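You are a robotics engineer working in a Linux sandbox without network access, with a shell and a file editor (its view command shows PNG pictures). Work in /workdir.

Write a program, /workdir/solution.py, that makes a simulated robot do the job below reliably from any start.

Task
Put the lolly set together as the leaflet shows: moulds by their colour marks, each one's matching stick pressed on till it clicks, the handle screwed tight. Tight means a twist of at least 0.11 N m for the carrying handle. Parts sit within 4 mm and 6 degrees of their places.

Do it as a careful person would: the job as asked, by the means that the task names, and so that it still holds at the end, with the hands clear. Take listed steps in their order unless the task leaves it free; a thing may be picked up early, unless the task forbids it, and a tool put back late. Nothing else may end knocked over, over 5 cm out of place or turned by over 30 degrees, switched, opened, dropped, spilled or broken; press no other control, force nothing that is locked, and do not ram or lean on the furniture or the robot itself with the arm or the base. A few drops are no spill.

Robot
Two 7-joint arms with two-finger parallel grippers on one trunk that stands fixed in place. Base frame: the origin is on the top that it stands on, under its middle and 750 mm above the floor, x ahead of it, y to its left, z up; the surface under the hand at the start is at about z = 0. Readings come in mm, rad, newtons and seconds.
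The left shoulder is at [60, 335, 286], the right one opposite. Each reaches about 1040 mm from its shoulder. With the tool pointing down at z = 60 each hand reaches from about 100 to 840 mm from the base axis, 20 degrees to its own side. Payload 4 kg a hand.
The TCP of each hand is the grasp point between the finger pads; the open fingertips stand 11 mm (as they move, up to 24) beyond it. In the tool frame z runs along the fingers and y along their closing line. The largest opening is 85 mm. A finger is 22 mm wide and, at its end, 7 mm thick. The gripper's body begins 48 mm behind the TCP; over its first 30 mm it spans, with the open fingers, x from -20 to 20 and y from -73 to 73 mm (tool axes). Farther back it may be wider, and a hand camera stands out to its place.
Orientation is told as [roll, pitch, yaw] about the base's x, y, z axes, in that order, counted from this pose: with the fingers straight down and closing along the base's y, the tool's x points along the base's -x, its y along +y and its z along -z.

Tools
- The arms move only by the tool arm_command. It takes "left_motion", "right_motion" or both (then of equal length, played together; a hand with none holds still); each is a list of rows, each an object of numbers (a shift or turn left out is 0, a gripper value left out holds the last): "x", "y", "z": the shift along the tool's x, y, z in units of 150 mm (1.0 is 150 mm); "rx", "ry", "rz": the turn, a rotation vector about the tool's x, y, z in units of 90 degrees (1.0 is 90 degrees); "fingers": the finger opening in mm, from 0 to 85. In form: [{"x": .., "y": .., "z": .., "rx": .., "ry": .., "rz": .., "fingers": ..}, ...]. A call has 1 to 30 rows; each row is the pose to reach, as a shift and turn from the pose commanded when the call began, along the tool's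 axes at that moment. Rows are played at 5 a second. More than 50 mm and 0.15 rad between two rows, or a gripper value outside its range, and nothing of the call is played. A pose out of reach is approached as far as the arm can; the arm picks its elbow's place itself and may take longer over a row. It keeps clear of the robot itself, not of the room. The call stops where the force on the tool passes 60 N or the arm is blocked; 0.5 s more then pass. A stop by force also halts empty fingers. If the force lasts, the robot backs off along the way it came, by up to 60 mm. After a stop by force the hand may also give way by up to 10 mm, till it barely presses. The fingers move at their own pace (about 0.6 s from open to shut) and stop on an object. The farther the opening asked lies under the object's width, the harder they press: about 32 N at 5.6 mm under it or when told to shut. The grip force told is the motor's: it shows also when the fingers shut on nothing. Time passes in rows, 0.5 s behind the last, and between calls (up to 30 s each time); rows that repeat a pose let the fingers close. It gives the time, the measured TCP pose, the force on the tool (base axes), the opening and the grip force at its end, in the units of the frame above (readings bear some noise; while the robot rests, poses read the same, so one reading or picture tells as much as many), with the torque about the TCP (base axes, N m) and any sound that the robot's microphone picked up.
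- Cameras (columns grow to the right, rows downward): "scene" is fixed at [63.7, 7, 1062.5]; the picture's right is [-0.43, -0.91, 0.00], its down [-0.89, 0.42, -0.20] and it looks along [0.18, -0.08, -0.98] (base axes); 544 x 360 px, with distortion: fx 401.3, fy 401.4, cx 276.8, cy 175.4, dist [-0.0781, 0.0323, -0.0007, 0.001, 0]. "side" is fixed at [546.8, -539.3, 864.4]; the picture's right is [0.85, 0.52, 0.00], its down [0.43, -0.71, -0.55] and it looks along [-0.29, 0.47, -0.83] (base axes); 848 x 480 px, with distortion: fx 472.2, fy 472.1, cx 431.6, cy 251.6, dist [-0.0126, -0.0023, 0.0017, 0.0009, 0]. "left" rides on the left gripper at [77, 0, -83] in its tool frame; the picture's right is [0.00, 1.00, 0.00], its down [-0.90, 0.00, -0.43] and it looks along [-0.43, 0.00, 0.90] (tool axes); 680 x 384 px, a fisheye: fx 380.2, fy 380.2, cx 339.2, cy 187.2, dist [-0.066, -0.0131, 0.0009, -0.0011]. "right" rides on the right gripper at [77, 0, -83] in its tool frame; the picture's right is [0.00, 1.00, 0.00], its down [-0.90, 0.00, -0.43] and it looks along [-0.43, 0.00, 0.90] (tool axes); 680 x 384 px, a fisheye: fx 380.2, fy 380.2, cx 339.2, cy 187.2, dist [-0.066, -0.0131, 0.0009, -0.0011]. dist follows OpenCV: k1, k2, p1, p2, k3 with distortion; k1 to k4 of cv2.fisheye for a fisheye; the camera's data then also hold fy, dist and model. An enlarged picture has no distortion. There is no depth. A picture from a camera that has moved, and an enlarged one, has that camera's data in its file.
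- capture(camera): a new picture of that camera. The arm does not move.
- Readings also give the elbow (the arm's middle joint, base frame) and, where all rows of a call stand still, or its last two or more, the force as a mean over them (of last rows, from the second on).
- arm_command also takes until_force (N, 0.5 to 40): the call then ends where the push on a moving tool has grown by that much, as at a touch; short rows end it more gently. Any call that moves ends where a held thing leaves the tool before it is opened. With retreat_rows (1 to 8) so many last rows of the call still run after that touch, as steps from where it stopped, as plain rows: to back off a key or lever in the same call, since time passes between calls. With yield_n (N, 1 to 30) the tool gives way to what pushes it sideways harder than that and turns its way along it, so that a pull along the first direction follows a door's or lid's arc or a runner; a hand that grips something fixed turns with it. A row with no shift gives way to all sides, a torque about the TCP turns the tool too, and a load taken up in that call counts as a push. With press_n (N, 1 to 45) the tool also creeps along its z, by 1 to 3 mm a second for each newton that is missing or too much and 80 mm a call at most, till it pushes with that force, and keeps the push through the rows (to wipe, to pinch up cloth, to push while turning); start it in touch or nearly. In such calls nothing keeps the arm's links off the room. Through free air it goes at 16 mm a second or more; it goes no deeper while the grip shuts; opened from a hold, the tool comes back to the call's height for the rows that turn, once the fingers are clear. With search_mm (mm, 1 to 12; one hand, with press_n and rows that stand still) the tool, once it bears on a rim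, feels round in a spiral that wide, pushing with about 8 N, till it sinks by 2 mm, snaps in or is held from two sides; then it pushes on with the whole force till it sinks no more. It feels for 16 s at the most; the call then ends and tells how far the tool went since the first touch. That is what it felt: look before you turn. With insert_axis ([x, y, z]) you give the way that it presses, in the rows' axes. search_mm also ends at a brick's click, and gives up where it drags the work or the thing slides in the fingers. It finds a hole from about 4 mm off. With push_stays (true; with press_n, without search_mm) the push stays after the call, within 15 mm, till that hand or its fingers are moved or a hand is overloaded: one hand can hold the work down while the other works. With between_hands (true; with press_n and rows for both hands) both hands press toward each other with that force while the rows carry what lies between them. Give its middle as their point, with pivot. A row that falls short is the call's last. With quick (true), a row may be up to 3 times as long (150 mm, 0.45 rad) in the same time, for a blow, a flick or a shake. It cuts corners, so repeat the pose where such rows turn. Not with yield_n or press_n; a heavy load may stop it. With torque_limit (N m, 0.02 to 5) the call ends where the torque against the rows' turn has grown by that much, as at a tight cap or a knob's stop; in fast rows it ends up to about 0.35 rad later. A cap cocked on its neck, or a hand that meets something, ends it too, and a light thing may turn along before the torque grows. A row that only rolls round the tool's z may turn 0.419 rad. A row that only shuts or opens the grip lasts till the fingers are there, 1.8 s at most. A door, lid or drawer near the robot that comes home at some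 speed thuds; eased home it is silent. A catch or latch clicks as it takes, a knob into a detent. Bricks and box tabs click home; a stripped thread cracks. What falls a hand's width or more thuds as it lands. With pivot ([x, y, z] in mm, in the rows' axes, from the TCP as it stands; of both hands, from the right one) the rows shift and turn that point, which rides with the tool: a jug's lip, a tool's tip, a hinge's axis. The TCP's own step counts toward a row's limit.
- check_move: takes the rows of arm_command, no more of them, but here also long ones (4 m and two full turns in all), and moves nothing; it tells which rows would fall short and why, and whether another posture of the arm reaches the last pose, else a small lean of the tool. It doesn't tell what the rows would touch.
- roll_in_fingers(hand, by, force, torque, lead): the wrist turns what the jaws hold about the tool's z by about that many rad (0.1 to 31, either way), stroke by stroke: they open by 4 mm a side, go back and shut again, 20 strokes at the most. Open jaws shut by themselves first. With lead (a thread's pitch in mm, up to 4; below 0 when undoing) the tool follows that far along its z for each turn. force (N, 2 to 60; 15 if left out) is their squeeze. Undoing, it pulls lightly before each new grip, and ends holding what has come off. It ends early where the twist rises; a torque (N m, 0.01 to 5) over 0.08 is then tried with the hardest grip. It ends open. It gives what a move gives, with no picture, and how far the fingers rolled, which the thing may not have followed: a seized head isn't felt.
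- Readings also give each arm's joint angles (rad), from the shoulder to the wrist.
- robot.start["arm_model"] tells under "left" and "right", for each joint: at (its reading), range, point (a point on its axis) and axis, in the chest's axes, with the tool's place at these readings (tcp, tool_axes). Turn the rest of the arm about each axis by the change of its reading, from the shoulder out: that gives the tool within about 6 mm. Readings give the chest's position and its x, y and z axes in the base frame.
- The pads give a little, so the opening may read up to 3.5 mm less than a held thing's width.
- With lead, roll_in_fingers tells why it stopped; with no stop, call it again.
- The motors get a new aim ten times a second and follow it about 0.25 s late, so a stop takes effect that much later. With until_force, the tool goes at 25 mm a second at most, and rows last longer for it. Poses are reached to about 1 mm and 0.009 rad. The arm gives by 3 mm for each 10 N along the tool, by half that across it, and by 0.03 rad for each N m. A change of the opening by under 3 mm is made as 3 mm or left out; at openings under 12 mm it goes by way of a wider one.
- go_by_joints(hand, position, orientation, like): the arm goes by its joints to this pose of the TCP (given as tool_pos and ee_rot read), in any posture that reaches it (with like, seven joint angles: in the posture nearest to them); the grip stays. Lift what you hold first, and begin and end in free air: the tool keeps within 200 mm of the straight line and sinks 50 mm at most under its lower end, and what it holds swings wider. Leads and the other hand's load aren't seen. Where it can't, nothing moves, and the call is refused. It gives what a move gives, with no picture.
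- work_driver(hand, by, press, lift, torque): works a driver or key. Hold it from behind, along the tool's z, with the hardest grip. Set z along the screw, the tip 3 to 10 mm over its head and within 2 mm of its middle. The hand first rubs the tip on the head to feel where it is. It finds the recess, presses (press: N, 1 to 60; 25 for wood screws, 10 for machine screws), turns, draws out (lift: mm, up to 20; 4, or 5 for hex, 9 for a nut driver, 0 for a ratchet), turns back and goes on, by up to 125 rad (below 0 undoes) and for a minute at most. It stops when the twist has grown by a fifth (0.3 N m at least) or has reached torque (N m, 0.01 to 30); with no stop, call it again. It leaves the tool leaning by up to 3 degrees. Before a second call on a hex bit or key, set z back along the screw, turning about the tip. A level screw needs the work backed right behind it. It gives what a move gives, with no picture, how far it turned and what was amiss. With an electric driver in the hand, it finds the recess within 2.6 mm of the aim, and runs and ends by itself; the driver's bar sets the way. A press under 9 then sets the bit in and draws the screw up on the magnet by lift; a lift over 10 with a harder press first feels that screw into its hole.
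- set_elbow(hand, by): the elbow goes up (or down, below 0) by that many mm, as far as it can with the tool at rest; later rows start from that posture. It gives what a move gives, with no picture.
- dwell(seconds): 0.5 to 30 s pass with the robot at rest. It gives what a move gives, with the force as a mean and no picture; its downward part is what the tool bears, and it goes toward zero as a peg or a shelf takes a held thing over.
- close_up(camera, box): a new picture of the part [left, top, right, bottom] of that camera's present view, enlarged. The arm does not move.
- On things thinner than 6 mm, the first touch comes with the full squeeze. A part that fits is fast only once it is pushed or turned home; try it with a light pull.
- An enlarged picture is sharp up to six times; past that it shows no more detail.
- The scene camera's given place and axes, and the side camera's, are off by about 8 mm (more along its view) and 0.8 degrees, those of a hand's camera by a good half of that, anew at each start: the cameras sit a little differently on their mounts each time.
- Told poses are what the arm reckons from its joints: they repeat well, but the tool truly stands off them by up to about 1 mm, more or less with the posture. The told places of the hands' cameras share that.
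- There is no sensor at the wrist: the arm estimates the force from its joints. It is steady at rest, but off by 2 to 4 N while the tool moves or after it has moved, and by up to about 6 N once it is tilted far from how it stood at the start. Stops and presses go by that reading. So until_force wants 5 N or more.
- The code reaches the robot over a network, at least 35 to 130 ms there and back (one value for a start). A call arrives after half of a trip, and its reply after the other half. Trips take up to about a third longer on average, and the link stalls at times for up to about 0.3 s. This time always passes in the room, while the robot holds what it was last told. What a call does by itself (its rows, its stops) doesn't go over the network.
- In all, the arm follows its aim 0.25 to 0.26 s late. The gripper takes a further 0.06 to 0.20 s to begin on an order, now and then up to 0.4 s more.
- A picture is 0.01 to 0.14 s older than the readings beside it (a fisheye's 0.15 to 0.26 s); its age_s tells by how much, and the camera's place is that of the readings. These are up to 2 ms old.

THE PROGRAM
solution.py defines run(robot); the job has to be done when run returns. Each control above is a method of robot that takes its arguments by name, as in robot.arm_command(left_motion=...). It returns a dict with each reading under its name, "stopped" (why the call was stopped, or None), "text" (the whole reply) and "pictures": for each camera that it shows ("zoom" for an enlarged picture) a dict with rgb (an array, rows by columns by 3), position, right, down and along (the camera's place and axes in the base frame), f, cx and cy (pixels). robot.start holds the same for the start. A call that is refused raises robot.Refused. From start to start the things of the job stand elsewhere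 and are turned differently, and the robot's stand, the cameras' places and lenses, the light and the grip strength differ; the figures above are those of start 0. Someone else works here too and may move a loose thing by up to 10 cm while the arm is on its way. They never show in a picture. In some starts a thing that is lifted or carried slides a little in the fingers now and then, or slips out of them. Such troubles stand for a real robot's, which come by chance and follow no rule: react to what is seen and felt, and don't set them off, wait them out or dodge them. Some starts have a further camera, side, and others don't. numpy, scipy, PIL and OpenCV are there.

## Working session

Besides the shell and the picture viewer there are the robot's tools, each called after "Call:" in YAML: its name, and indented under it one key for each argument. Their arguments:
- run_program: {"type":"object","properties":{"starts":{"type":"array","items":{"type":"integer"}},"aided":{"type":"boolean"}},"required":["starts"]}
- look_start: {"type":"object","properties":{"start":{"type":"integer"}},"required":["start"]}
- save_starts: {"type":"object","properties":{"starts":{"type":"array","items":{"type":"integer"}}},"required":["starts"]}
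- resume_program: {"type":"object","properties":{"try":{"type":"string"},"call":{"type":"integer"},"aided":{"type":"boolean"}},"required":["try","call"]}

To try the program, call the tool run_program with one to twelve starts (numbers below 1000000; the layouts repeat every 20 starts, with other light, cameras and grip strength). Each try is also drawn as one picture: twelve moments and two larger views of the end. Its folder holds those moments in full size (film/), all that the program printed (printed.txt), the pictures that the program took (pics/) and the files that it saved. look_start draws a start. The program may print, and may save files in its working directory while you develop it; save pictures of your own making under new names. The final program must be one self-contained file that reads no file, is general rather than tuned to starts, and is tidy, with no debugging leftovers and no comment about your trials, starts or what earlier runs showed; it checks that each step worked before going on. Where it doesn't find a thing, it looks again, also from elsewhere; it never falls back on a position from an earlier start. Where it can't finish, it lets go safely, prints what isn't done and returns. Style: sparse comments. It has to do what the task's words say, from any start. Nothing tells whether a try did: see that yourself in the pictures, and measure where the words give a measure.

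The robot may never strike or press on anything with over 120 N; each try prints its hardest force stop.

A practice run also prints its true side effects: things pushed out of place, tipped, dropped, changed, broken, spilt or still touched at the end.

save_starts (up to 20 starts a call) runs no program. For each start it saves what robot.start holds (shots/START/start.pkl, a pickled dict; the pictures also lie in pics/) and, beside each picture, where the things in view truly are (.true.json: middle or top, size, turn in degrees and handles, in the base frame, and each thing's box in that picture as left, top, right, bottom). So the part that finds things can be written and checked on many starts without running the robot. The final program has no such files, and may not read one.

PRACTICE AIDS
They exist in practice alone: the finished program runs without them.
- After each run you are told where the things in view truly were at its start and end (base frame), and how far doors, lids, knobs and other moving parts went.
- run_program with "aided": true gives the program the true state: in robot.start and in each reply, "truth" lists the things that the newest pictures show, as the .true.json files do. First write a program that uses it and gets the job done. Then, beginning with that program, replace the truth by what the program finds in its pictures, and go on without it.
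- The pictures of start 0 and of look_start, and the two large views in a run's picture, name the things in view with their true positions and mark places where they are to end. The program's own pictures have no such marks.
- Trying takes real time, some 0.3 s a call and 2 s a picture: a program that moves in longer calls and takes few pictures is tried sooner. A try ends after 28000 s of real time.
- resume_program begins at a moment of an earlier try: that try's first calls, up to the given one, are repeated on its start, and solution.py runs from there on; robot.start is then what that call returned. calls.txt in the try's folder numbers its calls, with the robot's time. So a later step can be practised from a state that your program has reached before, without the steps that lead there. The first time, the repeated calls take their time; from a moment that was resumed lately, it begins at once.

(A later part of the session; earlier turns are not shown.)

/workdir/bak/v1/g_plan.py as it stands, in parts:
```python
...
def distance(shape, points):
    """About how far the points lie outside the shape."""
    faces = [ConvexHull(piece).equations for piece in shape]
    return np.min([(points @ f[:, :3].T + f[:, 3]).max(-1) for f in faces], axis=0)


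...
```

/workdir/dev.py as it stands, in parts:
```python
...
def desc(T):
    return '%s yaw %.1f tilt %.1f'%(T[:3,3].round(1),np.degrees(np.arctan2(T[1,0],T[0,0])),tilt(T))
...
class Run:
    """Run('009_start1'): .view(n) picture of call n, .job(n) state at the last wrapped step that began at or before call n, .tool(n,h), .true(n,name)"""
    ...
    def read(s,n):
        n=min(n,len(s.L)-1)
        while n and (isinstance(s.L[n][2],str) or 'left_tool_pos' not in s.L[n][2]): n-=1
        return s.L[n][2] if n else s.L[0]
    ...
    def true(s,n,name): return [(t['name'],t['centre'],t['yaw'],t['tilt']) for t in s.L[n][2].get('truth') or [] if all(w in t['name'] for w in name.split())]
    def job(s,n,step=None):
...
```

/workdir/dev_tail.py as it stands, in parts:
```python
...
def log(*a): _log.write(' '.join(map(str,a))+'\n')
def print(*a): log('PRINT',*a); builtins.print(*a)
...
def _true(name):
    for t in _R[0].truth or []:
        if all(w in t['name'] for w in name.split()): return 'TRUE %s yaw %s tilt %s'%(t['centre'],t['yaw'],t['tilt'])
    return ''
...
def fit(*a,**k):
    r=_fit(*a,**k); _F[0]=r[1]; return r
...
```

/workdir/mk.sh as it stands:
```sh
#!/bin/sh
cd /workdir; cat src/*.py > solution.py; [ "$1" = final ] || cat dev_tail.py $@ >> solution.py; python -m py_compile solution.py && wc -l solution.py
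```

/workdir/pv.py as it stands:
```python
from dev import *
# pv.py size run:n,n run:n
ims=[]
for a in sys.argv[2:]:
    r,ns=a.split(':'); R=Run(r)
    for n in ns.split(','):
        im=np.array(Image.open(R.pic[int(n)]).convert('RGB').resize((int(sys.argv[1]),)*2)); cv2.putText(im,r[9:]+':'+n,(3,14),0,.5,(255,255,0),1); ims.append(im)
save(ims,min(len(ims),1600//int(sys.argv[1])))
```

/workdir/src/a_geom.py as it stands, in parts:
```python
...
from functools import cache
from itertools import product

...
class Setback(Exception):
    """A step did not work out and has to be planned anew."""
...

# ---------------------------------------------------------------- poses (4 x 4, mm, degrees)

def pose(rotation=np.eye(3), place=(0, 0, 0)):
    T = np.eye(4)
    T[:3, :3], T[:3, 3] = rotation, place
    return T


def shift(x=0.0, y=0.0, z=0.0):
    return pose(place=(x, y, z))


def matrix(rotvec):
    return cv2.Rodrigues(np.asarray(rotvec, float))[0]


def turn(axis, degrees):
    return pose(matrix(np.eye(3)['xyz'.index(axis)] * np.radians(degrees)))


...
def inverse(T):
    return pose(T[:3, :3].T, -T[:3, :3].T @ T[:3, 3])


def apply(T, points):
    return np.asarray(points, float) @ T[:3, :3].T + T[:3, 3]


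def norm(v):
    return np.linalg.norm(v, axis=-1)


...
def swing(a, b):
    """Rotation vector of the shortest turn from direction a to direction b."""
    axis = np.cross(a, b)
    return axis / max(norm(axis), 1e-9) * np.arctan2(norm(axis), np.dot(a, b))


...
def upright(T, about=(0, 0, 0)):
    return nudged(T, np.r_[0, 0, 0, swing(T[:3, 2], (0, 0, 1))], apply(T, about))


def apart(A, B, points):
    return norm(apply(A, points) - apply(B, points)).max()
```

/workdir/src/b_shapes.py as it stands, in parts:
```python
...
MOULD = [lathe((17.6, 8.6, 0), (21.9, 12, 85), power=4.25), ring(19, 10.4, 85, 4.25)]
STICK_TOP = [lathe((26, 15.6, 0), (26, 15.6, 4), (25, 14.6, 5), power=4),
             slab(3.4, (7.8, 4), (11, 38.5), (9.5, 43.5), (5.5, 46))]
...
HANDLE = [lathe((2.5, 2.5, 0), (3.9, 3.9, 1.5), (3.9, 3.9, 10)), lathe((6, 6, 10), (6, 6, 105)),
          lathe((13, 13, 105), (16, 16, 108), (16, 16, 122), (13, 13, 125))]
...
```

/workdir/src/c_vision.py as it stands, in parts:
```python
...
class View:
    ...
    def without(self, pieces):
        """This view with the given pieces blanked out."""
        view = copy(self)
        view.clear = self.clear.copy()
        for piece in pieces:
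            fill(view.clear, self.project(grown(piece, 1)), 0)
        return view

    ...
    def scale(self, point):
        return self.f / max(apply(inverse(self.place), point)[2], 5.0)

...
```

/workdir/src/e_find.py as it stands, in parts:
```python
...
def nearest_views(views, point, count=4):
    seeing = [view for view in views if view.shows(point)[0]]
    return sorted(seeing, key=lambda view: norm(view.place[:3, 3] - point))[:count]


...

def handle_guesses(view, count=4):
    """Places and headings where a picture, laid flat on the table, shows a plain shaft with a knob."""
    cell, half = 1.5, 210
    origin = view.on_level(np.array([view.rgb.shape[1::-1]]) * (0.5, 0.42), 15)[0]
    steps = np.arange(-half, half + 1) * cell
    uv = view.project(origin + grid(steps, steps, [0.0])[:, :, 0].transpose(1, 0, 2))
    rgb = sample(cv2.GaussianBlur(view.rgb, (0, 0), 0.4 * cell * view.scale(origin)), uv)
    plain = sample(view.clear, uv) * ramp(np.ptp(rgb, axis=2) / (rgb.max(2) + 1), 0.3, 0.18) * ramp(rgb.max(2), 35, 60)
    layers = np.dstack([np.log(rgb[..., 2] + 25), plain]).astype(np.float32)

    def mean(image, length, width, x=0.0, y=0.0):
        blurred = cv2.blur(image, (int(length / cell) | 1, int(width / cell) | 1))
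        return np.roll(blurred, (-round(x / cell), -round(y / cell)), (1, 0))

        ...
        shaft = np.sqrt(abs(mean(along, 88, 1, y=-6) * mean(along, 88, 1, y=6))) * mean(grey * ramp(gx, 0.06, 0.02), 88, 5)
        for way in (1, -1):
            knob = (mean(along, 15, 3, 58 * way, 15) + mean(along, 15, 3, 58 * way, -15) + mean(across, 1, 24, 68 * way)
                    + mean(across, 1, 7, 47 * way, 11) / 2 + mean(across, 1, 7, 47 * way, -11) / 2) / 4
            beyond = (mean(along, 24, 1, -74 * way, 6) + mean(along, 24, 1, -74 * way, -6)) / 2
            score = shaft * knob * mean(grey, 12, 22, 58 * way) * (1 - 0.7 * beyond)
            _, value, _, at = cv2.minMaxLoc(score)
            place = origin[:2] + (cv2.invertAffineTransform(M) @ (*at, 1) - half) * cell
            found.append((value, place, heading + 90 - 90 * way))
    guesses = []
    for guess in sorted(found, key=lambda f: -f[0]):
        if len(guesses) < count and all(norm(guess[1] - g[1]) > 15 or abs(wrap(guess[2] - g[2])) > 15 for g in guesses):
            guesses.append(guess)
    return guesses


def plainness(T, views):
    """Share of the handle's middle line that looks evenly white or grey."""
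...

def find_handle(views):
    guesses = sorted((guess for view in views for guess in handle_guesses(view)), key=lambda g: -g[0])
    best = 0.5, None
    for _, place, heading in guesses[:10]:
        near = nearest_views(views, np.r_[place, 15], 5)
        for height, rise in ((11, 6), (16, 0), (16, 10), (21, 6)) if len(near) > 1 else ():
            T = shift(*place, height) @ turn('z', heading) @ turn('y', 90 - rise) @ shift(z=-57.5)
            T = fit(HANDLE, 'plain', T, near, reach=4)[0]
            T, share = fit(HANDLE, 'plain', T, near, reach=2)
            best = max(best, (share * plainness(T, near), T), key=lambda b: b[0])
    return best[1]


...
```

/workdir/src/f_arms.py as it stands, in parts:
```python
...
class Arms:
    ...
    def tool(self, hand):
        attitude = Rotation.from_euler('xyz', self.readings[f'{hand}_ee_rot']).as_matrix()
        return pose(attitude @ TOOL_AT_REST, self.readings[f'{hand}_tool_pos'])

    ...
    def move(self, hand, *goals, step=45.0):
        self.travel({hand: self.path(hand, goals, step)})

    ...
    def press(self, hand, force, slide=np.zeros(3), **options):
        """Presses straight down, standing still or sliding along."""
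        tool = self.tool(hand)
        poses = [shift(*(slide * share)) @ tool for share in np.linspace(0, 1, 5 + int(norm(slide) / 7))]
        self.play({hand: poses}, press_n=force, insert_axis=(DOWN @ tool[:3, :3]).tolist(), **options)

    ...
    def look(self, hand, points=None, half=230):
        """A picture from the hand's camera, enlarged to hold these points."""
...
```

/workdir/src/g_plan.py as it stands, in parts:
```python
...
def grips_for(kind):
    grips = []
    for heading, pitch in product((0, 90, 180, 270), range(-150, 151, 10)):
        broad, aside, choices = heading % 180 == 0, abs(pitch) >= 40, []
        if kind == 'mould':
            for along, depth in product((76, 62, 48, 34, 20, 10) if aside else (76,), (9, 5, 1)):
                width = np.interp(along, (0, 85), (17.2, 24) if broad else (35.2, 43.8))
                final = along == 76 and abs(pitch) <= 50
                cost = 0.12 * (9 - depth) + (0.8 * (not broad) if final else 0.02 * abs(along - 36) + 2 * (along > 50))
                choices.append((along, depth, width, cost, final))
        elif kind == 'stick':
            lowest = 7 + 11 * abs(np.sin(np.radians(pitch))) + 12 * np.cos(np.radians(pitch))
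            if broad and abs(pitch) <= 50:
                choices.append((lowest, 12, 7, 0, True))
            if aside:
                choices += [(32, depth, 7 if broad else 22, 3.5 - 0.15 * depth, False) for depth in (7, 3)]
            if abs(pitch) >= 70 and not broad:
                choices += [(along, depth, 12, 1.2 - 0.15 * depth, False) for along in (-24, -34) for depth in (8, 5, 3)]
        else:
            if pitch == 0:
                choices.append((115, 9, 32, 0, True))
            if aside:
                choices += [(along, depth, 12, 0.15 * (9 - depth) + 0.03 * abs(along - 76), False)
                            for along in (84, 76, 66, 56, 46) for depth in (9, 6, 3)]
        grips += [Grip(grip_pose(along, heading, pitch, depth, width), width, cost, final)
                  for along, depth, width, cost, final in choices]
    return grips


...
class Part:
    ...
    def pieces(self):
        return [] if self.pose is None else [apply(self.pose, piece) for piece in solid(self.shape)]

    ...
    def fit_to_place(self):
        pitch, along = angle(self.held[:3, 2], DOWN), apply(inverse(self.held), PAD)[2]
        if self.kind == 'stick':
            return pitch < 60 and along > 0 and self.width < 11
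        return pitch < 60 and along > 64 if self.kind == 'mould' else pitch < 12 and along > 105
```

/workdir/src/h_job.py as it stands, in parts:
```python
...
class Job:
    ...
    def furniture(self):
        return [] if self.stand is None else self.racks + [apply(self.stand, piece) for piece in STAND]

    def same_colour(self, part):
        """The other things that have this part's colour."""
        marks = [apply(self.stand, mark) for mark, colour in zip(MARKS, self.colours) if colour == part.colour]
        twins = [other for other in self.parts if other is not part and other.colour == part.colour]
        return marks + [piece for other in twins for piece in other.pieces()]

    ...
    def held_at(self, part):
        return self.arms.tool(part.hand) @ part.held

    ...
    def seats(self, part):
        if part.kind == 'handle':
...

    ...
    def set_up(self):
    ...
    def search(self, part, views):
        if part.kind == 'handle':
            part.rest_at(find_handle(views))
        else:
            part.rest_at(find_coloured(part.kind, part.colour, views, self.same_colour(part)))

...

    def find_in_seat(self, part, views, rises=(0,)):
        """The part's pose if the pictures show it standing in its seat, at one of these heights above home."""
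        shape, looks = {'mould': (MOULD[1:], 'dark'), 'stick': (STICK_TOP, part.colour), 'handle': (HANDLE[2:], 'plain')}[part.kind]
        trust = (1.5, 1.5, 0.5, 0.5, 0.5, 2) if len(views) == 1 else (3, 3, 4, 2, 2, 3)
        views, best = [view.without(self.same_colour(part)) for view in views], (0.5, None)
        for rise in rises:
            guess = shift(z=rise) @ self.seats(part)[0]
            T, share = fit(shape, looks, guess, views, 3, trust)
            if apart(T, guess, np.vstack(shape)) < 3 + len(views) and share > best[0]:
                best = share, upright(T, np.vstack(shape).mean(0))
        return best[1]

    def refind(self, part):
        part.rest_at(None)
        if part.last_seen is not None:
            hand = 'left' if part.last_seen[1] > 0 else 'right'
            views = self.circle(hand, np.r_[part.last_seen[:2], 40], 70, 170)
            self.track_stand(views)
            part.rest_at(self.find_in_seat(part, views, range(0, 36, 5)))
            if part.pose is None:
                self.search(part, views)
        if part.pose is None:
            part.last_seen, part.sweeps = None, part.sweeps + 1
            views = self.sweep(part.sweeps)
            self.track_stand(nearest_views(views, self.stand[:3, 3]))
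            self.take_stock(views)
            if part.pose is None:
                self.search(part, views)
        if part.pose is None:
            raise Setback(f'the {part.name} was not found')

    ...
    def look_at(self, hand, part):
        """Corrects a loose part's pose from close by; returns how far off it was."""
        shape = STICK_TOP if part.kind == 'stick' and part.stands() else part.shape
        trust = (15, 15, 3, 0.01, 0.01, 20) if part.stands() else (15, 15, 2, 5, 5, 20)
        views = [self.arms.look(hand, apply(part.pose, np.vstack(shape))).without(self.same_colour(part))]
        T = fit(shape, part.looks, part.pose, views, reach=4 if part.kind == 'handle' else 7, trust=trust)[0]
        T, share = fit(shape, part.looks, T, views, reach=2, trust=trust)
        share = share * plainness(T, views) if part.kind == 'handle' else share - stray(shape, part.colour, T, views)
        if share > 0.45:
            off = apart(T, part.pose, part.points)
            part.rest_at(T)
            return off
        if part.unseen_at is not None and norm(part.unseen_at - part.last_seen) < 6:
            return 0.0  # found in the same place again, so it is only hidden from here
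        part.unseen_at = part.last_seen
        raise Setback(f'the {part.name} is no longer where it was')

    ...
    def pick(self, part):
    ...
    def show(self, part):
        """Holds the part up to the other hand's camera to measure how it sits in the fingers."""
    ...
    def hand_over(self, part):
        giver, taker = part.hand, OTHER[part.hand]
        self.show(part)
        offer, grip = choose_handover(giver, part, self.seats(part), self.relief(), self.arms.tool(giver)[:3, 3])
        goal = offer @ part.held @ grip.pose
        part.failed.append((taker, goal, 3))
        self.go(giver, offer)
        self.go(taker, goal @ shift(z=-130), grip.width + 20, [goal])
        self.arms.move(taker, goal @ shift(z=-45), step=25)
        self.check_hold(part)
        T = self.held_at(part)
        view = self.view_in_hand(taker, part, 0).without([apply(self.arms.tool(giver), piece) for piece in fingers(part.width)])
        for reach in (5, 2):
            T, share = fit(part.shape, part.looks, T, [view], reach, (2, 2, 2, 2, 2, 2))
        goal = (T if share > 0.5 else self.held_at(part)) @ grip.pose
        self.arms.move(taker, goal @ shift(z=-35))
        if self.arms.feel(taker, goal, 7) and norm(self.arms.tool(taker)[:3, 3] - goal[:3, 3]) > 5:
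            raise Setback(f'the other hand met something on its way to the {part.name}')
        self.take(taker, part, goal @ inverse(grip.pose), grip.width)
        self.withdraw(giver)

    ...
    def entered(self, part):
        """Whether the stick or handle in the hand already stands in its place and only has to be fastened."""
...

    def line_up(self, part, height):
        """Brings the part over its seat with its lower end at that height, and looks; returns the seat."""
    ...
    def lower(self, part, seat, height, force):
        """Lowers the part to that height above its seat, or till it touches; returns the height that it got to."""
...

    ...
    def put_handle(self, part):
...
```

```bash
                part.fastened = 'snap' in self.arms.sounds() or force > 40  # it may have clicked unheard before
        part.presses += 1

    def put_handle(self, part):
        if not self.entered(part):
            seat = self.line_up(part, 152)
            self.lower(part, seat, 22, 8)
            if not self.look_in_hand(part):
                seat = self.line_up(part, 152)
            if self.lower(part, seat, 0, 6) > 14:
                raise Setback('the handle missed its hole')
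        for _ in range(4):
            reply = self.arms.call('roll_in_fingers', hand=part.hand, by=31, lead=PITCH, torque=TIGHT)
            part.fastened = 'torque asked for' in (reply['stopped'] or '')
            if reply['stopped']:
                break

    def install(self, part):
        if part.hand:
            self.show(part)
        else:
            if part.pose is None:
                self.refind(part)
            if part.fastened and self.height(part, part.pose) < 3.5:
                return
            self.pick(part)
        for _ in range(3):
            easy = part.fit_to_place() and placing(part.hand, inverse(part.held), part.width, self.seats(part), self.relief())[0] < 9
            if easy or self.entered(part):
                break
            self.hand_over(part)
        else:
            raise Setback(f'the {part.name} is not held so that it can be put in')
        hand = part.hand
        {'mould': self.put_mould, 'stick': self.put_stick, 'handle': self.put_handle}[part.kind](part)
        self.let_go(part)
        if not part.fastened:
            raise Setback(f'the {part.name} is not fast yet')
        views = [self.arms.look(hand)]
        self.track_stand(views)
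        if self.find_in_seat(part, views) is None:
            raise Setback(f'the {part.name} is not seen in its place')

    def back_off(self, part):
        """After a setback: frees the hands and forgets what is no longer sure."""
        if part.hand and self.arms.gap(part.hand) < max(2.5, part.width / 3):
            part.lose(self.arms.tool(part.hand)[:3, 3])
        elif part.hand and self.entered(part):
            self.let_go(part)
        if not part.hand:
            part.rest_at(None)
        for hand in sorted(HANDS, key=lambda hand: hand == part.hand):
            if hand != part.hand:
                if norm((self.arms.tool('left') - self.arms.tool('right'))[:3, 3]) < 140:
                    self.withdraw(hand)
                elif self.arms.readings[f'{hand}_grip_force'] > 3:
                    self.arms.grip(hand, self.arms.gap(hand) + 8)
            if self.arms.tool(hand)[2, 3] < OVERHEAD - 30:
                self.arms.play({hand: self.arms.path(hand, [raised(self.arms.tool(hand), OVERHEAD - 20)], step=15)})

    def persist(self, part, tries):
        for left in reversed(range(tries)):
            try:
                self.install(part)
                part.pose, part.done = self.seats(part)[0], True
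                return
            except Setback as setback:
                print(setback)
            for _ in range(2):
                try:
                    self.back_off(part)
                    if part.hand and left % 3 == 0:
                        self.set_down(part)
                    break
                except Setback as setback:
                    print(setback)
        if part.hand:
            self.let_go(part)

    def work(self):
        self.set_up()
        for kind, tries, part in product(SEAT_HEIGHT, (7, 3), self.parts):
            ready = kind != 'stick' or self.parts[COLOURS.index(part.colour or COLOURS[0])].done
            if part.kind == kind and ready and not part.done:
                self.persist(part, tries)
        for hand in HANDS:
            self.reach(hand, REST[hand], 85)


def run(robot):
    job = Job(robot)
    try:
        job.work()
    except Setback as setback:
        print(setback)
    left = [part.name for part in job.parts if not part.done]
    print('Not done: ' + ', '.join(left) if left else 'The lolly set is put together.')
E
python - <<'E'
s=open('/workdir/dev_tail.py').read()
s=s.replace("elif name=='check_move': log('#%d'%s.n,r['text'])","elif name=='check_move':\n                if 'would fall short' in r['text'] or s.n<32: log('#%d'%s.n,'CHECK',r['text'][:170])")
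s=s.replace("'show','sits')","'show','find_in_seat','drag','set_down')").replace("np.bool_)) else ''","np.bool_)) else desc(r) if name=='find_in_seat' else ''")
s=s.replace("_run=run\n","""_cd=choose_drag
def choose_drag(part,*a):
    t=time.process_time(); r=_cd(part,*a); log('   dragplan %.1f'%r.cost,r.hand,r.slide,desc(part.pose@r.grip.pose) if r.hand else '','cpu%.0f'%(time.process_time()-t)); return r
_run=run
""")
open('/workdir/dev_tail.py','w').write(s)
E
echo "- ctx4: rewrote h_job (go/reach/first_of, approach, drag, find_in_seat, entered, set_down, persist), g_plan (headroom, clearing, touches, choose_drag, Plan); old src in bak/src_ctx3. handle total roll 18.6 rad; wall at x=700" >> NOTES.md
./mk.sh; python -m pyflakes solution.py 2>&1 | head
cat > t14.py <<'E'
from t8 import *
for run,name in (('011_start8','yellow mould'),('011_start15','green mould'),('011_start13','orange stick'),('010_start5','red stick'),('011_start18','yellow mould')):
    R=Run(run); e=[e for e in R.S if e[1]=='pick' and e[2]==name][-1]; j=R.job(e[0],'pick'); p=j.by[name]; p.failed=[]
    t=time.time(); r=j.relief(p); g=choose_grip(p,p.pose,j.seats(p),r); t1=time.time(); d=choose_drag(p,j.seats(p),r)
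    print(run,'grip %.1f'%g.cost,g.hand,'drag %.1f'%d.cost,d.hand,d.slide,d.hand and desc(p.pose@d.grip.pose),'%.1f %.1f'%(t1-t,time.time()-t1))
E
python t14.py 2>&1 | tail
```

```text
1635 solution.py
python3.13: No module named pyflakes
011_start8 grip 17.1 right drag 12.6 left [-23.29  86.93   0.  ] [243.9 387.5  55.4] yaw 149.1 tilt 160.0 1.2 11.7
011_start15 grip 39.9 left drag 8.0 right [-57.96  15.53   0.  ] [317.3 149.4  48. ] yaw 60.0 tilt 180.0 0.7 6.5
011_start13 grip 38.6 left drag 6.3 left [-63.64  63.64   0.  ] [537.  384.3  76.5] yaw 59.1 tilt 160.0 0.4 4.3
010_start5 grip 6.8 left drag 9.3 left [ 23.29 -86.93   0.  ] [ 66.9 250.5  57.2] yaw -35.2 tilt 130.0 0.3 6.6
011_start18 grip 13.8 left drag 11.2 left [-57.96 -15.53   0.  ] [332.3 423.8  67.7] yaw 149.1 tilt 160.0 0.4 10.8
```

Call:
run_program:
  starts: [5,8,13,15]
  aided: true

```text
start 5: the program ran to its end; ended at 745 s after 373 calls; force stops 0; side effects: none; picture: runs/013_start5/film.png
truly, at the start (base frame, mm): lolly stand middle [299.0, -9.0, 35.0], turned -97.0 degrees; red lolly mould middle [315.0, -324.0, 53.0], turned -87.0 degrees; orange lolly mould middle [345.0, -427.0, 53.0], turned 74.0 degrees; yellow lolly mould middle [294.0, 425.0, 53.0], turned -94.0 degrees; green lolly mould middle [335.0, 160.0, 43.0], turned -36.0 degrees; blue lolly mould middle [392.0, -299.0, 53.0], turned 41.0 degrees; purple lolly mould middle [313.0, 315.0, 53.0], turned -90.0 degrees; red lolly stick middle [220.0, 243.0, 75.0], turned -90.0 degrees; orange lolly stick middle [220.0, 315.0, 75.0], turned -90.0 degrees; yellow lolly stick middle [222.0, -329.0, 75.0], turned -87.0 degrees; green lolly stick middle [225.0, -401.0, 75.0], turned -87.0 degrees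; blue lolly stick middle [220.0, 387.0, 75.0], turned -90.0 degrees; purple lolly stick middle [218.0, -257.0, 75.0], turned -87.0 degrees; carrying handle middle [425.0, -141.0, 15.0], turned 93.0 degrees; lid middle [550.0, 290.0, 201.0], turned -78.0 degrees; almond drink carton middle [550.0, 290.0, 102.0], turned -78.0 degrees
truly, at the end (base frame, mm): lolly stand middle [299.0, -9.0, 35.0], turned -97.0 degrees; red lolly mould middle [338.0, 54.0, 51.0], turned -97.0 degrees; orange lolly mould middle [332.0, -13.0, 51.0], turned -97.0 degrees; yellow lolly mould middle [323.0, -80.0, 51.0], turned 83.0 degrees; green lolly mould middle [276.0, 62.0, 51.0], turned -97.0 degrees; blue lolly mould middle [268.0, -5.0, 51.0], turned 83.0 degrees; purple lolly mould middle [260.0, -73.0, 51.0], turned 83.0 degrees; red lolly stick middle [338.0, 54.0, 86.0], turned 83.0 degrees; orange lolly stick middle [332.0, -13.0, 86.0], turned 83.0 degrees; yellow lolly stick middle [323.0, -80.0, 86.0], turned 83.0 degrees; green lolly stick middle [276.0, 63.0, 86.0], turned 84.0 degrees; blue lolly stick middle [268.0, -5.0, 86.0], turned 83.0 degrees; purple lolly stick middle [260.0, -72.0, 86.0], turned -97.0 degrees; carrying handle middle [299.0, -9.0, 122.0], turned 166.0 degrees; lid middle [550.0, 290.0, 201.0], turned -78.0 degrees; almond drink carton middle [550.0, 290.0, 102.0], turned -78.0 degrees
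The lolly set is put together.

start 8: the program ran to its end; ended at 911 s after 460 calls; force stops 0; side effects: none; picture: runs/013_start8/film.png
truly, at the start (base frame, mm): lolly stand middle [297.0, -105.0, 35.0], turned -62.0 degrees; red lolly mould middle [309.0, -415.0, 53.0], turned -93.0 degrees; orange lolly mould middle [392.0, -618.0, 13.0], turned -175.0 degrees; yellow lolly mould middle [242.0, 389.0, 11.0], turned 0.0 degrees; green lolly mould middle [363.0, 174.0, 53.0], turned 57.0 degrees; blue lolly mould middle [332.0, -270.0, 43.0], turned 142.0 degrees; purple lolly mould middle [308.0, 211.0, 53.0], turned -90.0 degrees; red lolly stick middle [215.0, 139.0, 75.0], turned -90.0 degrees; orange lolly stick middle [215.0, 211.0, 75.0], turned -90.0 degrees; yellow lolly stick middle [216.0, -411.0, 75.0], turned -93.0 degrees; green lolly stick middle [213.0, -483.0, 75.0], turned -93.0 degrees; blue lolly stick middle [215.0, 283.0, 75.0], turned -90.0 degrees; purple lolly stick middle [220.0, -339.0, 75.0], turned -93.0 degrees; carrying handle middle [431.0, -361.0, 21.0], turned -92.0 degrees; lid middle [550.0, 190.0, 201.0], turned -78.0 degrees; almond drink carton middle [550.0, 190.0, 102.0], turned -78.0 degrees
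truly, at the end (base frame, mm): lolly stand middle [297.0, -105.0, 35.0], turned -62.0 degrees; red lolly mould middle [294.0, -30.0, 51.0], turned -62.0 degrees; orange lolly mould middle [325.0, -90.0, 51.0], turned -62.0 degrees; yellow lolly mould middle [357.0, -149.0, 51.0], turned -62.0 degrees; green lolly mould middle [237.0, -59.0, 51.0], turned -62.0 degrees; blue lolly mould middle [268.0, -119.0, 51.0], turned -62.0 degrees; purple lolly mould middle [300.0, -180.0, 51.0], turned 118.0 degrees; red lolly stick middle [294.0, -31.0, 86.0], turned -62.0 degrees; orange lolly stick middle [325.0, -90.0, 86.0], turned -62.0 degrees; yellow lolly stick middle [357.0, -150.0, 86.0], turned -62.0 degrees; green lolly stick middle [237.0, -60.0, 86.0], turned -62.0 degrees; blue lolly stick middle [269.0, -120.0, 86.0], turned -62.0 degrees; purple lolly stick middle [301.0, -180.0, 87.0], turned -63.0 degrees; carrying handle middle [297.0, -105.0, 122.0], turned -57.0 degrees; lid middle [550.0, 190.0, 201.0], turned -78.0 degrees; lid middle [600.0, 330.0, 109.0], turned -82.0 degrees
a part slipped out of the fingers
the hand met something on its way to the purple stick
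The lolly set is put together.

start 13: the program ran to its end; ended at 856 s after 418 calls; force stops 0; side effects: none; picture: runs/013_start13/film.png
truly, at the start (base frame, mm): lolly stand middle [285.0, -19.0, 35.0], turned -89.0 degrees; red lolly mould middle [307.0, -330.0, 53.0], turned -84.0 degrees; orange lolly mould middle [345.0, -417.0, 53.0], turned 109.0 degrees; yellow lolly mould middle [282.0, 352.0, 53.0], turned 92.0 degrees; green lolly mould middle [266.0, 138.0, 11.0], turned 3.0 degrees; blue lolly mould middle [337.0, -226.0, 53.0], turned -174.0 degrees; purple lolly mould middle [320.0, 305.0, 53.0], turned -93.0 degrees; red lolly stick middle [223.0, 238.0, 75.0], turned -93.0 degrees; orange lolly stick middle [227.0, 310.0, 75.0], turned -93.0 degrees; yellow lolly stick middle [215.0, -340.0, 75.0], turned -84.0 degrees; green lolly stick middle [222.0, -411.0, 75.0], turned -84.0 degrees; blue lolly stick middle [231.0, 382.0, 75.0], turned -93.0 degrees; purple lolly stick middle [207.0, -268.0, 75.0], turned -84.0 degrees; carrying handle middle [421.0, -111.0, 11.0], turned 129.0 degrees; lid middle [550.0, 290.0, 201.0], turned -78.0 degrees; almond drink carton middle [550.0, 290.0, 102.0], turned -78.0 degrees
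truly, at the end (base frame, mm): lolly stand middle [285.0, -19.0, 35.0], turned -89.0 degrees; red lolly mould middle [317.0, 49.0, 51.0], turned -90.0 degrees; orange lolly mould middle [317.0, -18.0, 51.0], turned -90.0 degrees; yellow lolly mould middle [317.0, -87.0, 51.0], turned 90.0 degrees; green lolly mould middle [252.0, 49.0, 51.0], turned 91.0 degrees; blue lolly mould middle [253.0, -19.0, 51.0], turned -90.0 degrees; purple lolly mould middle [253.0, -87.0, 51.0], turned 90.0 degrees; red lolly stick middle [317.0, 49.0, 86.0], turned -90.0 degrees; orange lolly stick middle [317.0, -18.0, 86.0], turned -89.0 degrees; yellow lolly stick middle [317.0, -86.0, 86.0], turned -90.0 degrees; green lolly stick middle [252.0, 49.0, 86.0], turned 90.0 degrees; blue lolly stick middle [253.0, -20.0, 86.0], turned 90.0 degrees; purple lolly stick middle [253.0, -87.0, 86.0], turned -90.0 degrees; carrying handle middle [285.0, -19.0, 122.0], turned 64.0 degrees; lid middle [550.0, 290.0, 201.0], turned -78.0 degrees; almond drink carton middle [550.0, 290.0, 102.0], turned -78.0 degrees
a part slipped out of the fingers
The lolly set is put together.

start 15: the program ran to its end; ended at 1095 s after 602 calls; force stops 0; side effects: none; picture: runs/013_start15/film.png
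truly, at the start (base frame, mm): lolly stand middle [299.0, 1.0, 35.0], turned -103.0 degrees; red lolly mould middle [313.0, -315.0, 53.0], turned -90.0 degrees; orange lolly mould middle [407.0, -503.0, 11.0], turned 5.0 degrees; yellow lolly mould middle [396.0, 375.0, 53.0], turned -134.0 degrees; green lolly mould middle [315.0, 150.0, 11.0], turned -112.0 degrees; blue lolly mould middle [403.0, -192.0, 53.0], turned -1.0 degrees; purple lolly mould middle [317.0, 311.0, 53.0], turned -101.0 degrees; red lolly stick middle [212.0, 257.0, 75.0], turned -101.0 degrees; orange lolly stick middle [225.0, 328.0, 75.0], turned -101.0 degrees; yellow lolly stick middle [220.0, -315.0, 75.0], turned -90.0 degrees; green lolly stick middle [220.0, -387.0, 75.0], turned -90.0 degrees; blue lolly stick middle [238.0, 398.0, 75.0], turned -101.0 degrees; purple lolly stick middle [220.0, -243.0, 75.0], turned -90.0 degrees; carrying handle middle [460.0, -242.0, 17.0], turned 32.0 degrees; lid middle [550.0, 290.0, 201.0], turned -78.0 degrees; almond drink carton middle [550.0, 290.0, 102.0], turned -78.0 degrees
truly, at the end (base frame, mm): lolly stand middle [299.0, 1.0, 35.0], turned -103.0 degrees; red lolly mould middle [346.0, 60.0, 51.0], turned 77.0 degrees; orange lolly mould middle [331.0, -6.0, 51.0], turned 77.0 degrees; yellow lolly mould middle [315.0, -72.0, 51.0], turned 78.0 degrees; green lolly mould middle [282.0, 75.0, 51.0], turned -102.0 degrees; blue lolly mould middle [268.0, 7.0, 51.0], turned 77.0 degrees; purple lolly mould middle [252.0, -58.0, 51.0], turned -102.0 degrees; red lolly stick middle [346.0, 60.0, 86.0], turned 78.0 degrees; orange lolly stick middle [331.0, -7.0, 86.0], turned -103.0 degrees; yellow lolly stick middle [315.0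, -72.0, 86.0], turned -102.0 degrees; green lolly stick middle [282.0, 75.0, 86.0], turned 77.0 degrees; blue lolly stick middle [268.0, 7.0, 86.0], turned 77.0 degrees; purple lolly stick middle [252.0, -58.0, 86.0], turned -103.0 degrees; carrying handle middle [310.0, 56.0, 74.0], turned -8.0 degrees; lid middle [550.0, 290.0, 201.0], turned -78.0 degrees; almond drink carton middle [550.0, 290.0, 102.0], turned -78.0 degrees
the handle is not fast yet
the handle is no longer where it was
there is no way to get at the handle
there is no way to get at the handle
the handle is no longer where it was
the handle is no longer where it was
the fingers did not get hold of the handle
the handle is no longer where it was
the fingers did not get hold of the handle
the fingers did not get hold of the handle
Not done: handle
```

```bash
cd /workdir; ./lg 013_start15 '== handle' 66 | tail -n 30; grep -m2 CHECK runs/013_start5/log.txt; grep -c 'fall short' runs/013*/log.txt
```

```text
#419 t784 right=17 [380.8, -661.8, 329.6] F[2, -2, -1] g34.4/0 
#421 t788 left_=14 [360, -152.1, 281.1] F[1, -1, 0] g30.8/28 
#422 t792 left_=13 [298.6, 0.3, 280.5] F[0, -1, -1] g30.8/28 
 look_in_hand True q0.95 [299.7 0.7 213. ] yaw 167.5 tilt 0.7 d[-0.2 -0.4 1. ] r[ 0. -0.3 0. ] TRUE [301, 4, 211] yaw 168 tilt 3 
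 track_stand True q0.99 [298.8 0.5 0. ] yaw -12.7 tilt 0 TRUE [299, 1, 35] yaw -103 tilt 0 
#425 t793 left_=2 [298.9, 0.5, 281.2] F[-1, -1, -1] g30.8/28 
#426 t798 left_=13 until=8 [298.3, 0.5, 212] F[0, -1, 0] g30.8/28 
 look_in_hand True q0.96 [299. 1.7 143.9] yaw 167.6 tilt 1 d[-0.3 0. 0.7] r[-0.1 -1. 0. ] TRUE [299, 4, 142] yaw 168 tilt 2 
#428 t800 left_=9 until=6 [298.4, 0.2, 201.3] F[0, -1, 1] g30.8/27 STOP 6: touch 
#429 t822 hand=left by=31 lead=2 torqu=0.17 [299.5, 0.9, 198.7] F[0, 0, -1] g0/21 STOP the grip shut on nothing fingers rolled: 2.967|strokes: 2
#430 t823 left_=2 [299.5, 0.9, 198.7] F[0, -1, -1] g47.6/0 
#431 t825 left_=6 [299.2, 0.9, 258.8] F[0, 0, 0] g47.6/0 
PRINT the handle is not fast yet
== handle
#433 t828 left_=7 [248.9, -74.4, 308] F[0, -1, -1] g85.2/0 
#436 t832 left_=14 [295.1, 8, 304.6] F[-1, -2, 0] g85.2/0 
#439 t835 left_=14 [387, 26.4, 309] F[-1, 0, 0] g85.2/0 
 track_stand True q0.84 [298.9 0.4 0. ] yaw -12.8 tilt 0 TRUE [299, 1, 35] yaw -103 tilt 0 
 find_in_seat [299.3 0.6 64.5] yaw -13.3 tilt 0 q0.42 None TRUE [310, 56, 74] yaw -8 tilt 91 
 grip 0.3 left w32+26 lean0 z114 final1
#442 t840 left_=11 [299.2, -0.4, 254.9] F[1, 0, 0] g58.4/0 
#443 t840 left_=1 until=10 [299.4, 0.9, 254.1] F[1, 0, 0] g58.4/0 
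 look_at EXC q0.68 [299.3 0.6 127. ] yaw -50.8 tilt 0 TRUE [310, 56, 74] yaw -8 tilt 91 
PRINT the handle is no longer where it was
== handle
#446 t844 left_=12 [248.5, -75.1, 309] F[0, 0, -1] g85.2/0 
#449 t848 left_=14 [294.4, 7.4, 304.2] F[0, -3, -1] g85.2/0 
#452 t852 left_=14 [387.4, 25.3, 307.7] F[0, 0, 0] g85.2/0 
 track_stand True q0.90 [299. 0.5 0. ] yaw -12.7 tilt 0 TRUE [299, 1, 35] yaw -103 tilt 0 
 find_in_seat None q0.40 None TRUE [310, 56, 74] yaw -8 tilt 91 
#29 CHECK every row is in reach
#31 CHECK every row is in reach
runs/013_start13/log.txt:0
runs/013_start15/log.txt:0
runs/013_start5/log.txt:2
runs/013_start8/log.txt:0
```

```bash
cd /workdir && ./lg 013_start15 '== handle' 32 | head -n 27; python pv.py 400 013_start15:423,427,434,437
```

```text
== handle
 grip 5.9 right w12+26 lean0 z76 final0
#390 t724 right=17 [366.4, -86, 222.3] F[2, -1, -1] g38/0 
#391 t728 right=17 [449.4, -248.3, 223.6] F[2, -1, -1] g38/0 
#392 t734 right=12 until=10 [449.1, -248.7, 95.2] F[3, 0, 0] g38/0 
 look_at 3 q1.00 [ 459.4 -241.6 19. ] yaw 32.5 tilt 79.1 TRUE [460, -242, 18] yaw 32 tilt 80 
#394 t735 right=2 [448.1, -247.7, 78.8] F[2, -1, 0] g38/0 
#395 t738 right=11 until=7 [448.7, -248.8, 36] F[2, -2, 1] g38/0 
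#396 t740 right=2 [448.6, -248.8, 36] F[2, -2, 1] g11.6/28 
#397 t742 right=9 [448.6, -248.5, 112.5] F[2, -1, -2] g11.6/27 
#399 t746 right=12 [431.3, -285.5, 178] F[3, -1, -1] g11.6/28 
#400 t749 right=12 [409.9, -329.8, 183.6] F[2, -2, -2] g11.6/28 
#402 t754 left_=20 [413.4, -142, 273.4] F[1, -2, 0] g85.2/0 
#406 t759 left_=20 [382.6, 400.8, 331.2] F[0, -1, -1] g85.2/0 
 show q0.96 [ 397.2 -330.7 166.7] yaw 179.3 tilt 84.7 d[0.9 0.6 1.6] r[ 0.1 -4.4 0.1] TRUE [397, -330, 165] yaw 177 tilt 85 
#408 t764 right=17 [409.6, -335.6, 179.3] F[2, -1, -1] g11.6/28 
#410 t768 left_=15 [410, -166.7, 251.7] F[2, -2, 0] g52.4/0 
#411 t770 left_=5 [411, -242.7, 210.3] F[1, -1, -1] g52.4/0 
#413 t771 left_=2 [410.8, -249.6, 205.1] F[2, -2, -1] g52.4/0 
#414 t774 left_=10 until=7 [410.5, -281.4, 188.1] F[2, -2, 0] g52.4/0 
#415 t776 left_=2 [410.5, -281.3, 188.3] F[1, -1, 0] g30.8/28 
#416 t777 right=2 [409.7, -335.6, 179.7] F[2, -1, -1] g34.4/0 
#417 t780 right=10 [409.3, -451.9, 284.4] F[3, -1, -1] g34.4/0 
#419 t784 right=17 [380.8, -661.8, 329.6] F[2, -2, -1] g34.4/0 
#421 t788 left_=14 [360, -152.1, 281.1] F[1, -1, 0] g30.8/28 
#422 t792 left_=13 [298.6, 0.3, 280.5] F[0, -1, -1] g30.8/28 
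 look_in_hand True q0.95 [299.7 0.7 213. ] yaw 167.5 tilt 0.7 d[-0.2 -0.4 1. ] r[ 0. -0.3 0. ] TRUE [301, 4, 211] yaw 168 tilt 3 
```

View /workdir/pics/m.png

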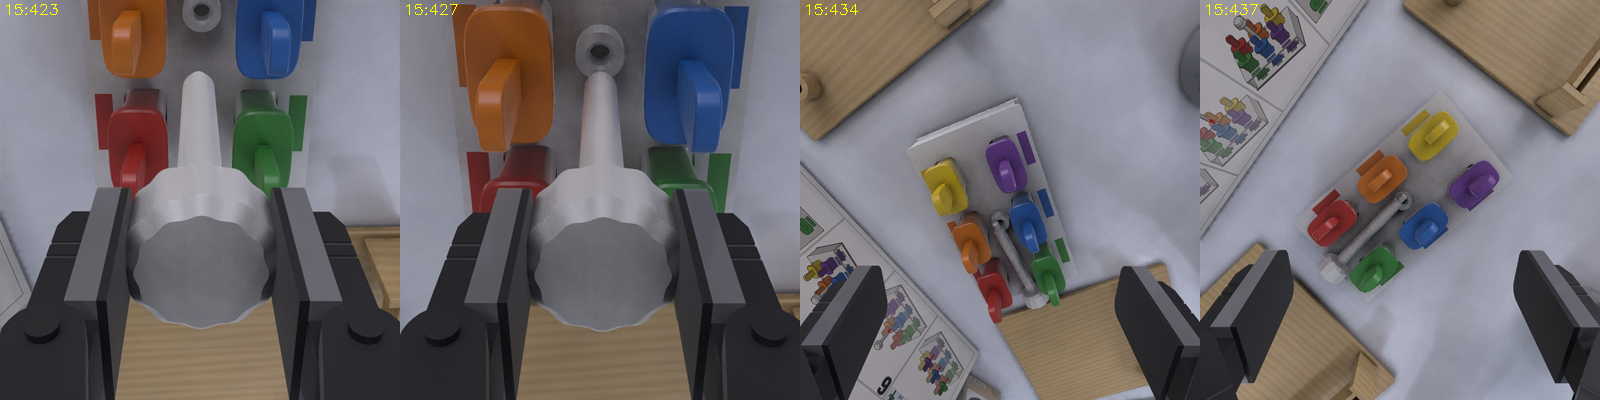

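```bash
cd /workdir && cat > ed.py <<'E'
def sub(f,a,b):
    f='/workdir/src/'+f; s=open(f).read(); assert s.count(a)==1,(f,a,s.count(a)); open(f,'w').write(s.replace(a,b))
def between(f,a,b,new):
    f='/workdir/src/'+f; s=open(f).read(); i=s.index(a); j=s.index(b,i) if b else len(s); open(f,'w').write(s[:i]+new+s[j:])
E
python - <<'E'
from ed import *
f='e_find.py'
sub(f,'''def handle_guesses(view, count=4):
    """Places and headings where a picture, laid flat on the table, shows a plain shaft with a knob."""''','''def handle_guesses(view, level, count=4):
    """Scores, places and headings where a picture, laid flat at that level, shows a plain shaft with a knob."""''')
sub(f,'(0.5, 0.42), 15)[0]','(0.5, 0.42), level)[0]')
sub(f,'found.append((value, place, heading + 90 - 90 * way))','found.append((value, np.r_[place, level], heading + 90 - 90 * way, view))')
between(f,'def find_handle(views):','# ------------------------------------------------','''def lying_handles(guesses):
    for _, (x, y, _), heading, _ in guesses[:10]:
        for height, rise in ((11, 6), (16, 0), (16, 10), (21, 6)):
            yield shift(x, y, height) @ turn('z', heading) @ turn('y', 90 - rise) @ shift(z=-57.5)


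def raised_handles(guesses):
    """Poses at any height and slope, from pairs of guesses whose lines of sight to the knob meet."""
    sights, found = [], []
    for score, place, heading, view in guesses:
        eye, way = view.place[:3, 3], turn('z', heading)[:3, 0]
        ray = place + 58 * way - eye
        sights.append((score, eye, ray / norm(ray), np.cross(ray, way) / norm(ray)))
    for (score, eye, ray, normal), (score2, eye2, ray2, normal2) in combinations(sights, 2):
        if ray @ ray2 > 0.98 or norm(eye - eye2) < 60:
            continue
        far, far2, miss = np.linalg.solve(np.c_[ray, -ray2, np.cross(ray, ray2) / norm(np.cross(ray, ray2))], eye2 - eye)
        knob, axis = (eye + far * ray + eye2 + far2 * ray2) / 2, np.cross(normal, normal2)
        ahead = np.cross(normal, ray) + np.cross(normal2, ray2)
        axis = axis * np.sign(axis @ ahead) + 0.02 * ahead * (1, 1, 0)
        if abs(miss) < 10 and 0 < knob[2] < 200:
            found.append((score * score2, pose(matrix(swing((0, 0, 1), axis)), knob) @ shift(z=-115)))
    return [T for _, T in sorted(found, key=lambda f: -f[0])[:50]]


def unhidden(views, pieces, point):
    """The views, with those pieces blanked out that are nearer than the point."""
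    return [view.without([piece for piece in pieces if view.scale(piece.mean(0)) > view.scale(point)]) for view in views]


def find_handle(views, furniture, pieces):
    best, guesses = (0.5, None), []
    for levels, poses in (((15,), lying_handles), ((70, 125), raised_handles)):
        guesses += [guess for view in views for level in levels for guess in handle_guesses(view, level)]
        for T in poses(sorted(guesses, key=lambda guess: -guess[0])):
            middle = apply(T, (0, 0, 70))
            near = unhidden(nearest_views(views, middle, 5), pieces, middle)
            if len(near) < 2:
                continue
            T = fit(HANDLE, 'plain', T, near, reach=4)[0]
            T, share = fit(HANDLE, 'plain', T, near, reach=2)
            share *= plainness(T, near)
            ends = apply(T, [(0, 0, 5), (0, 0, 60), (0, 0, 115)])
            if share > best[0] and ends[:, 2].min() > -6 and np.median(distance(furniture, ends)) > 0:
                best = share, T
        if best[0] > 0.72:
            break
    return best[1]


''')
sub('a_geom.py','import product','import combinations, product')
sub('h_job.py','find_handle(views))','find_handle(views, self.furniture(), self.pieces(part)))')
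sub('g_plan.py','''for depth in (9, 6, 3)]
''','''for depth in (9, 6, 3)]
                choices += [(along, 6, 32, 4, False) for along in (114, 121)]
''')
E
cat > t15.py <<'E'
from dev import *
import dev
# find_handle on circle views after the fall, and on first sweeps
def go(R,ns,n):
    j=R.job(n); p=j.by['handle']; vs=[R.view(k) for k in ns]; t=time.time(); T=find_handle(vs,j.furniture()[-2:],j.pieces(p))
    q=None
    if T is not None:
        m=apply(T,(0,0,70)); near=unhidden(nearest_views(vs,m,5),j.pieces(p),m); q=np.round([fit(HANDLE,'plain',T,near,reach=2)[1],plainness(T,near)],2)
    print(R.d[14:],ns[0],q,None if T is None else desc(T@shift(z=62.5)),next((R.true(k,'handle')[0][1:] for k in ns if R.true(k,'handle')),None),'%.0fs'%(time.time()-t))
R=Run('013_start15'); go(R,[434,437,440],440); ns=[n for n in R.pic if n>453][:10]; go(R,ns,453)
for s in (5,8,13,15): R=Run(f'013_start{s}'); go(R,list(R.pic)[:10],60)
R=Run('013_start15'); go(R,list(R.pic)[18:21],60)
E
python t15.py 2>&1 | tail -8
```

```text
013_start15/ 434 [0.91 0.92] [310.3  55.4  74. ] yaw -8.2 tilt 91.1 ([310.0, 56.0, 74.0], -8.0, 91) 11s
013_start15/ 459 [0.91 0.95] [310.3  55.3  75.2] yaw -8.2 tilt 90.9 ([310.0, 56.0, 74.0], -8.0, 91) 31s
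013_start5/ 3 [0.97 0.91] [ 425.8 -140.2   15.3] yaw -113.5 tilt 79.2 ([425.0, -141.0, 15.0], 93.0, 79) 11s
013_start8/ 3 [1.   0.97] [ 431.6 -360.6   20.8] yaw 56.1 tilt 84.1 ([431.0, -361.0, 21.0], -92.0, 84) 10s
013_start13/ 3 [0.96 0.99] [ 420.2 -111.3   11.8] yaw 5.6 tilt 83.2 ([421.0, -111.0, 11.0], 129.0, 84) 10s
013_start15/ 3 [0.94 0.89] [ 460.  -241.9   17.5] yaw -146.0 tilt 79.6 ([460.0, -242.0, 17.0], 32.0, 80) 10s
013_start15/ 34 [0.54 1.  ] [ 335.3 -164.    26.7] yaw 21.9 tilt 99.2 ([460.0, -242.0, 17.0], 32.0, 80) 10s
```

```bash
cd /workdir && python - <<'E'
from ed import *
sub('e_find.py','best, guesses = (0.5, None), []','best, guesses = (0.62, None), []')
f='h_job.py'
between(f,'    def find_in_seat','    def refind(self','''    def find_in_seat(self, part, views, rises=(0,)):
        """The part's pose if the pictures show it standing in its seat, at one of these heights above home."""
        shape, looks = {'mould': (MOULD[1:], 'dark'), 'stick': (STICK_TOP, part.colour), 'handle': (HANDLE[1:], 'plain')}[part.kind]
        trust = (1.5, 1.5, 0.5, 0.5, 0.5, 2) if len(views) == 1 else (3, 3, 4, 2, 2, 3)
        views, best = [view.without(self.same_colour(part)) for view in views], (0.5, None)
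        for rise in rises:
            guess = shift(z=rise) @ self.seats(part)[0]
            T, share = fit(shape, looks, guess, views, 3, trust)
            if part.kind == 'handle':
                share *= plainness(T, views)
            if apart(T, guess, np.vstack(shape)) < 3 + len(views) and share > best[0]:
                best = share, upright(T, np.vstack(shape).mean(0))
        return best[1]

''')
sub(f,'''        views = [self.arms.look(hand, apply(part.pose, np.vstack(shape))).without(self.same_colour(part))]
''','''        view = self.arms.look(hand, apply(part.pose, np.vstack(shape))).without(self.same_colour(part))
        views = unhidden([view], self.pieces(part), part.last_seen)
''')
between(f,'    def put_handle','        for _ in range(4):\n            reply','''    def put_handle(self, part):
        if not self.entered(part):
            if self.lower(part, self.line_up(part, 152), 0, 6) > 14:
                raise Setback('the handle missed its hole')
            self.arms.press(part.hand, 8, search_mm=6)
''')
sub(f,'''        for _ in range(3):
            easy = part.fit_to_place()''','''        for passed in range(4):
            easy = part.fit_to_place()''')
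sub(f,'''            self.hand_over(part)
        else:''','''            if not passed:
                self.show(part)
            self.hand_over(part)
            self.show(part)
        else:''')
sub(f,'''        self.show(part)
        offer, grip''','''        offer, grip''')
E
cat > x_hoff.py <<'E'
_lu=Job.line_up
def _run(robot):
    j=Job(robot); j.set_up(); p=j.parts[-1]; j.pick(p); j.show(p); j.hand_over(p); j.show(p); a=j.arms
    for off in ((0,0),(1.5,0),(0,3),(-4,0),(0,-5),(6,0),(0,9),(0,0)):
        s=j.line_up(p,100); s=s@shift(*off); a.move(p.hand,shift(z=30)@s@inverse(p.held))
        h=j.lower(p,s,0,6); a.look(p.hand); log('OFF',off,'h %.1f'%h,_true('handle'))
        a.press(p.hand,8,search_mm=6); a.look(p.hand); log('AFTER h %.1f'%j.height(p,j.held_at(p)),_true('handle'),_true('stand'))
        a.move(p.hand,shift(z=40)@a.tool(p.hand),step=10); j.show(p)
E
./mk.sh x_hoff.py
```

```text
1683 solution.py
```

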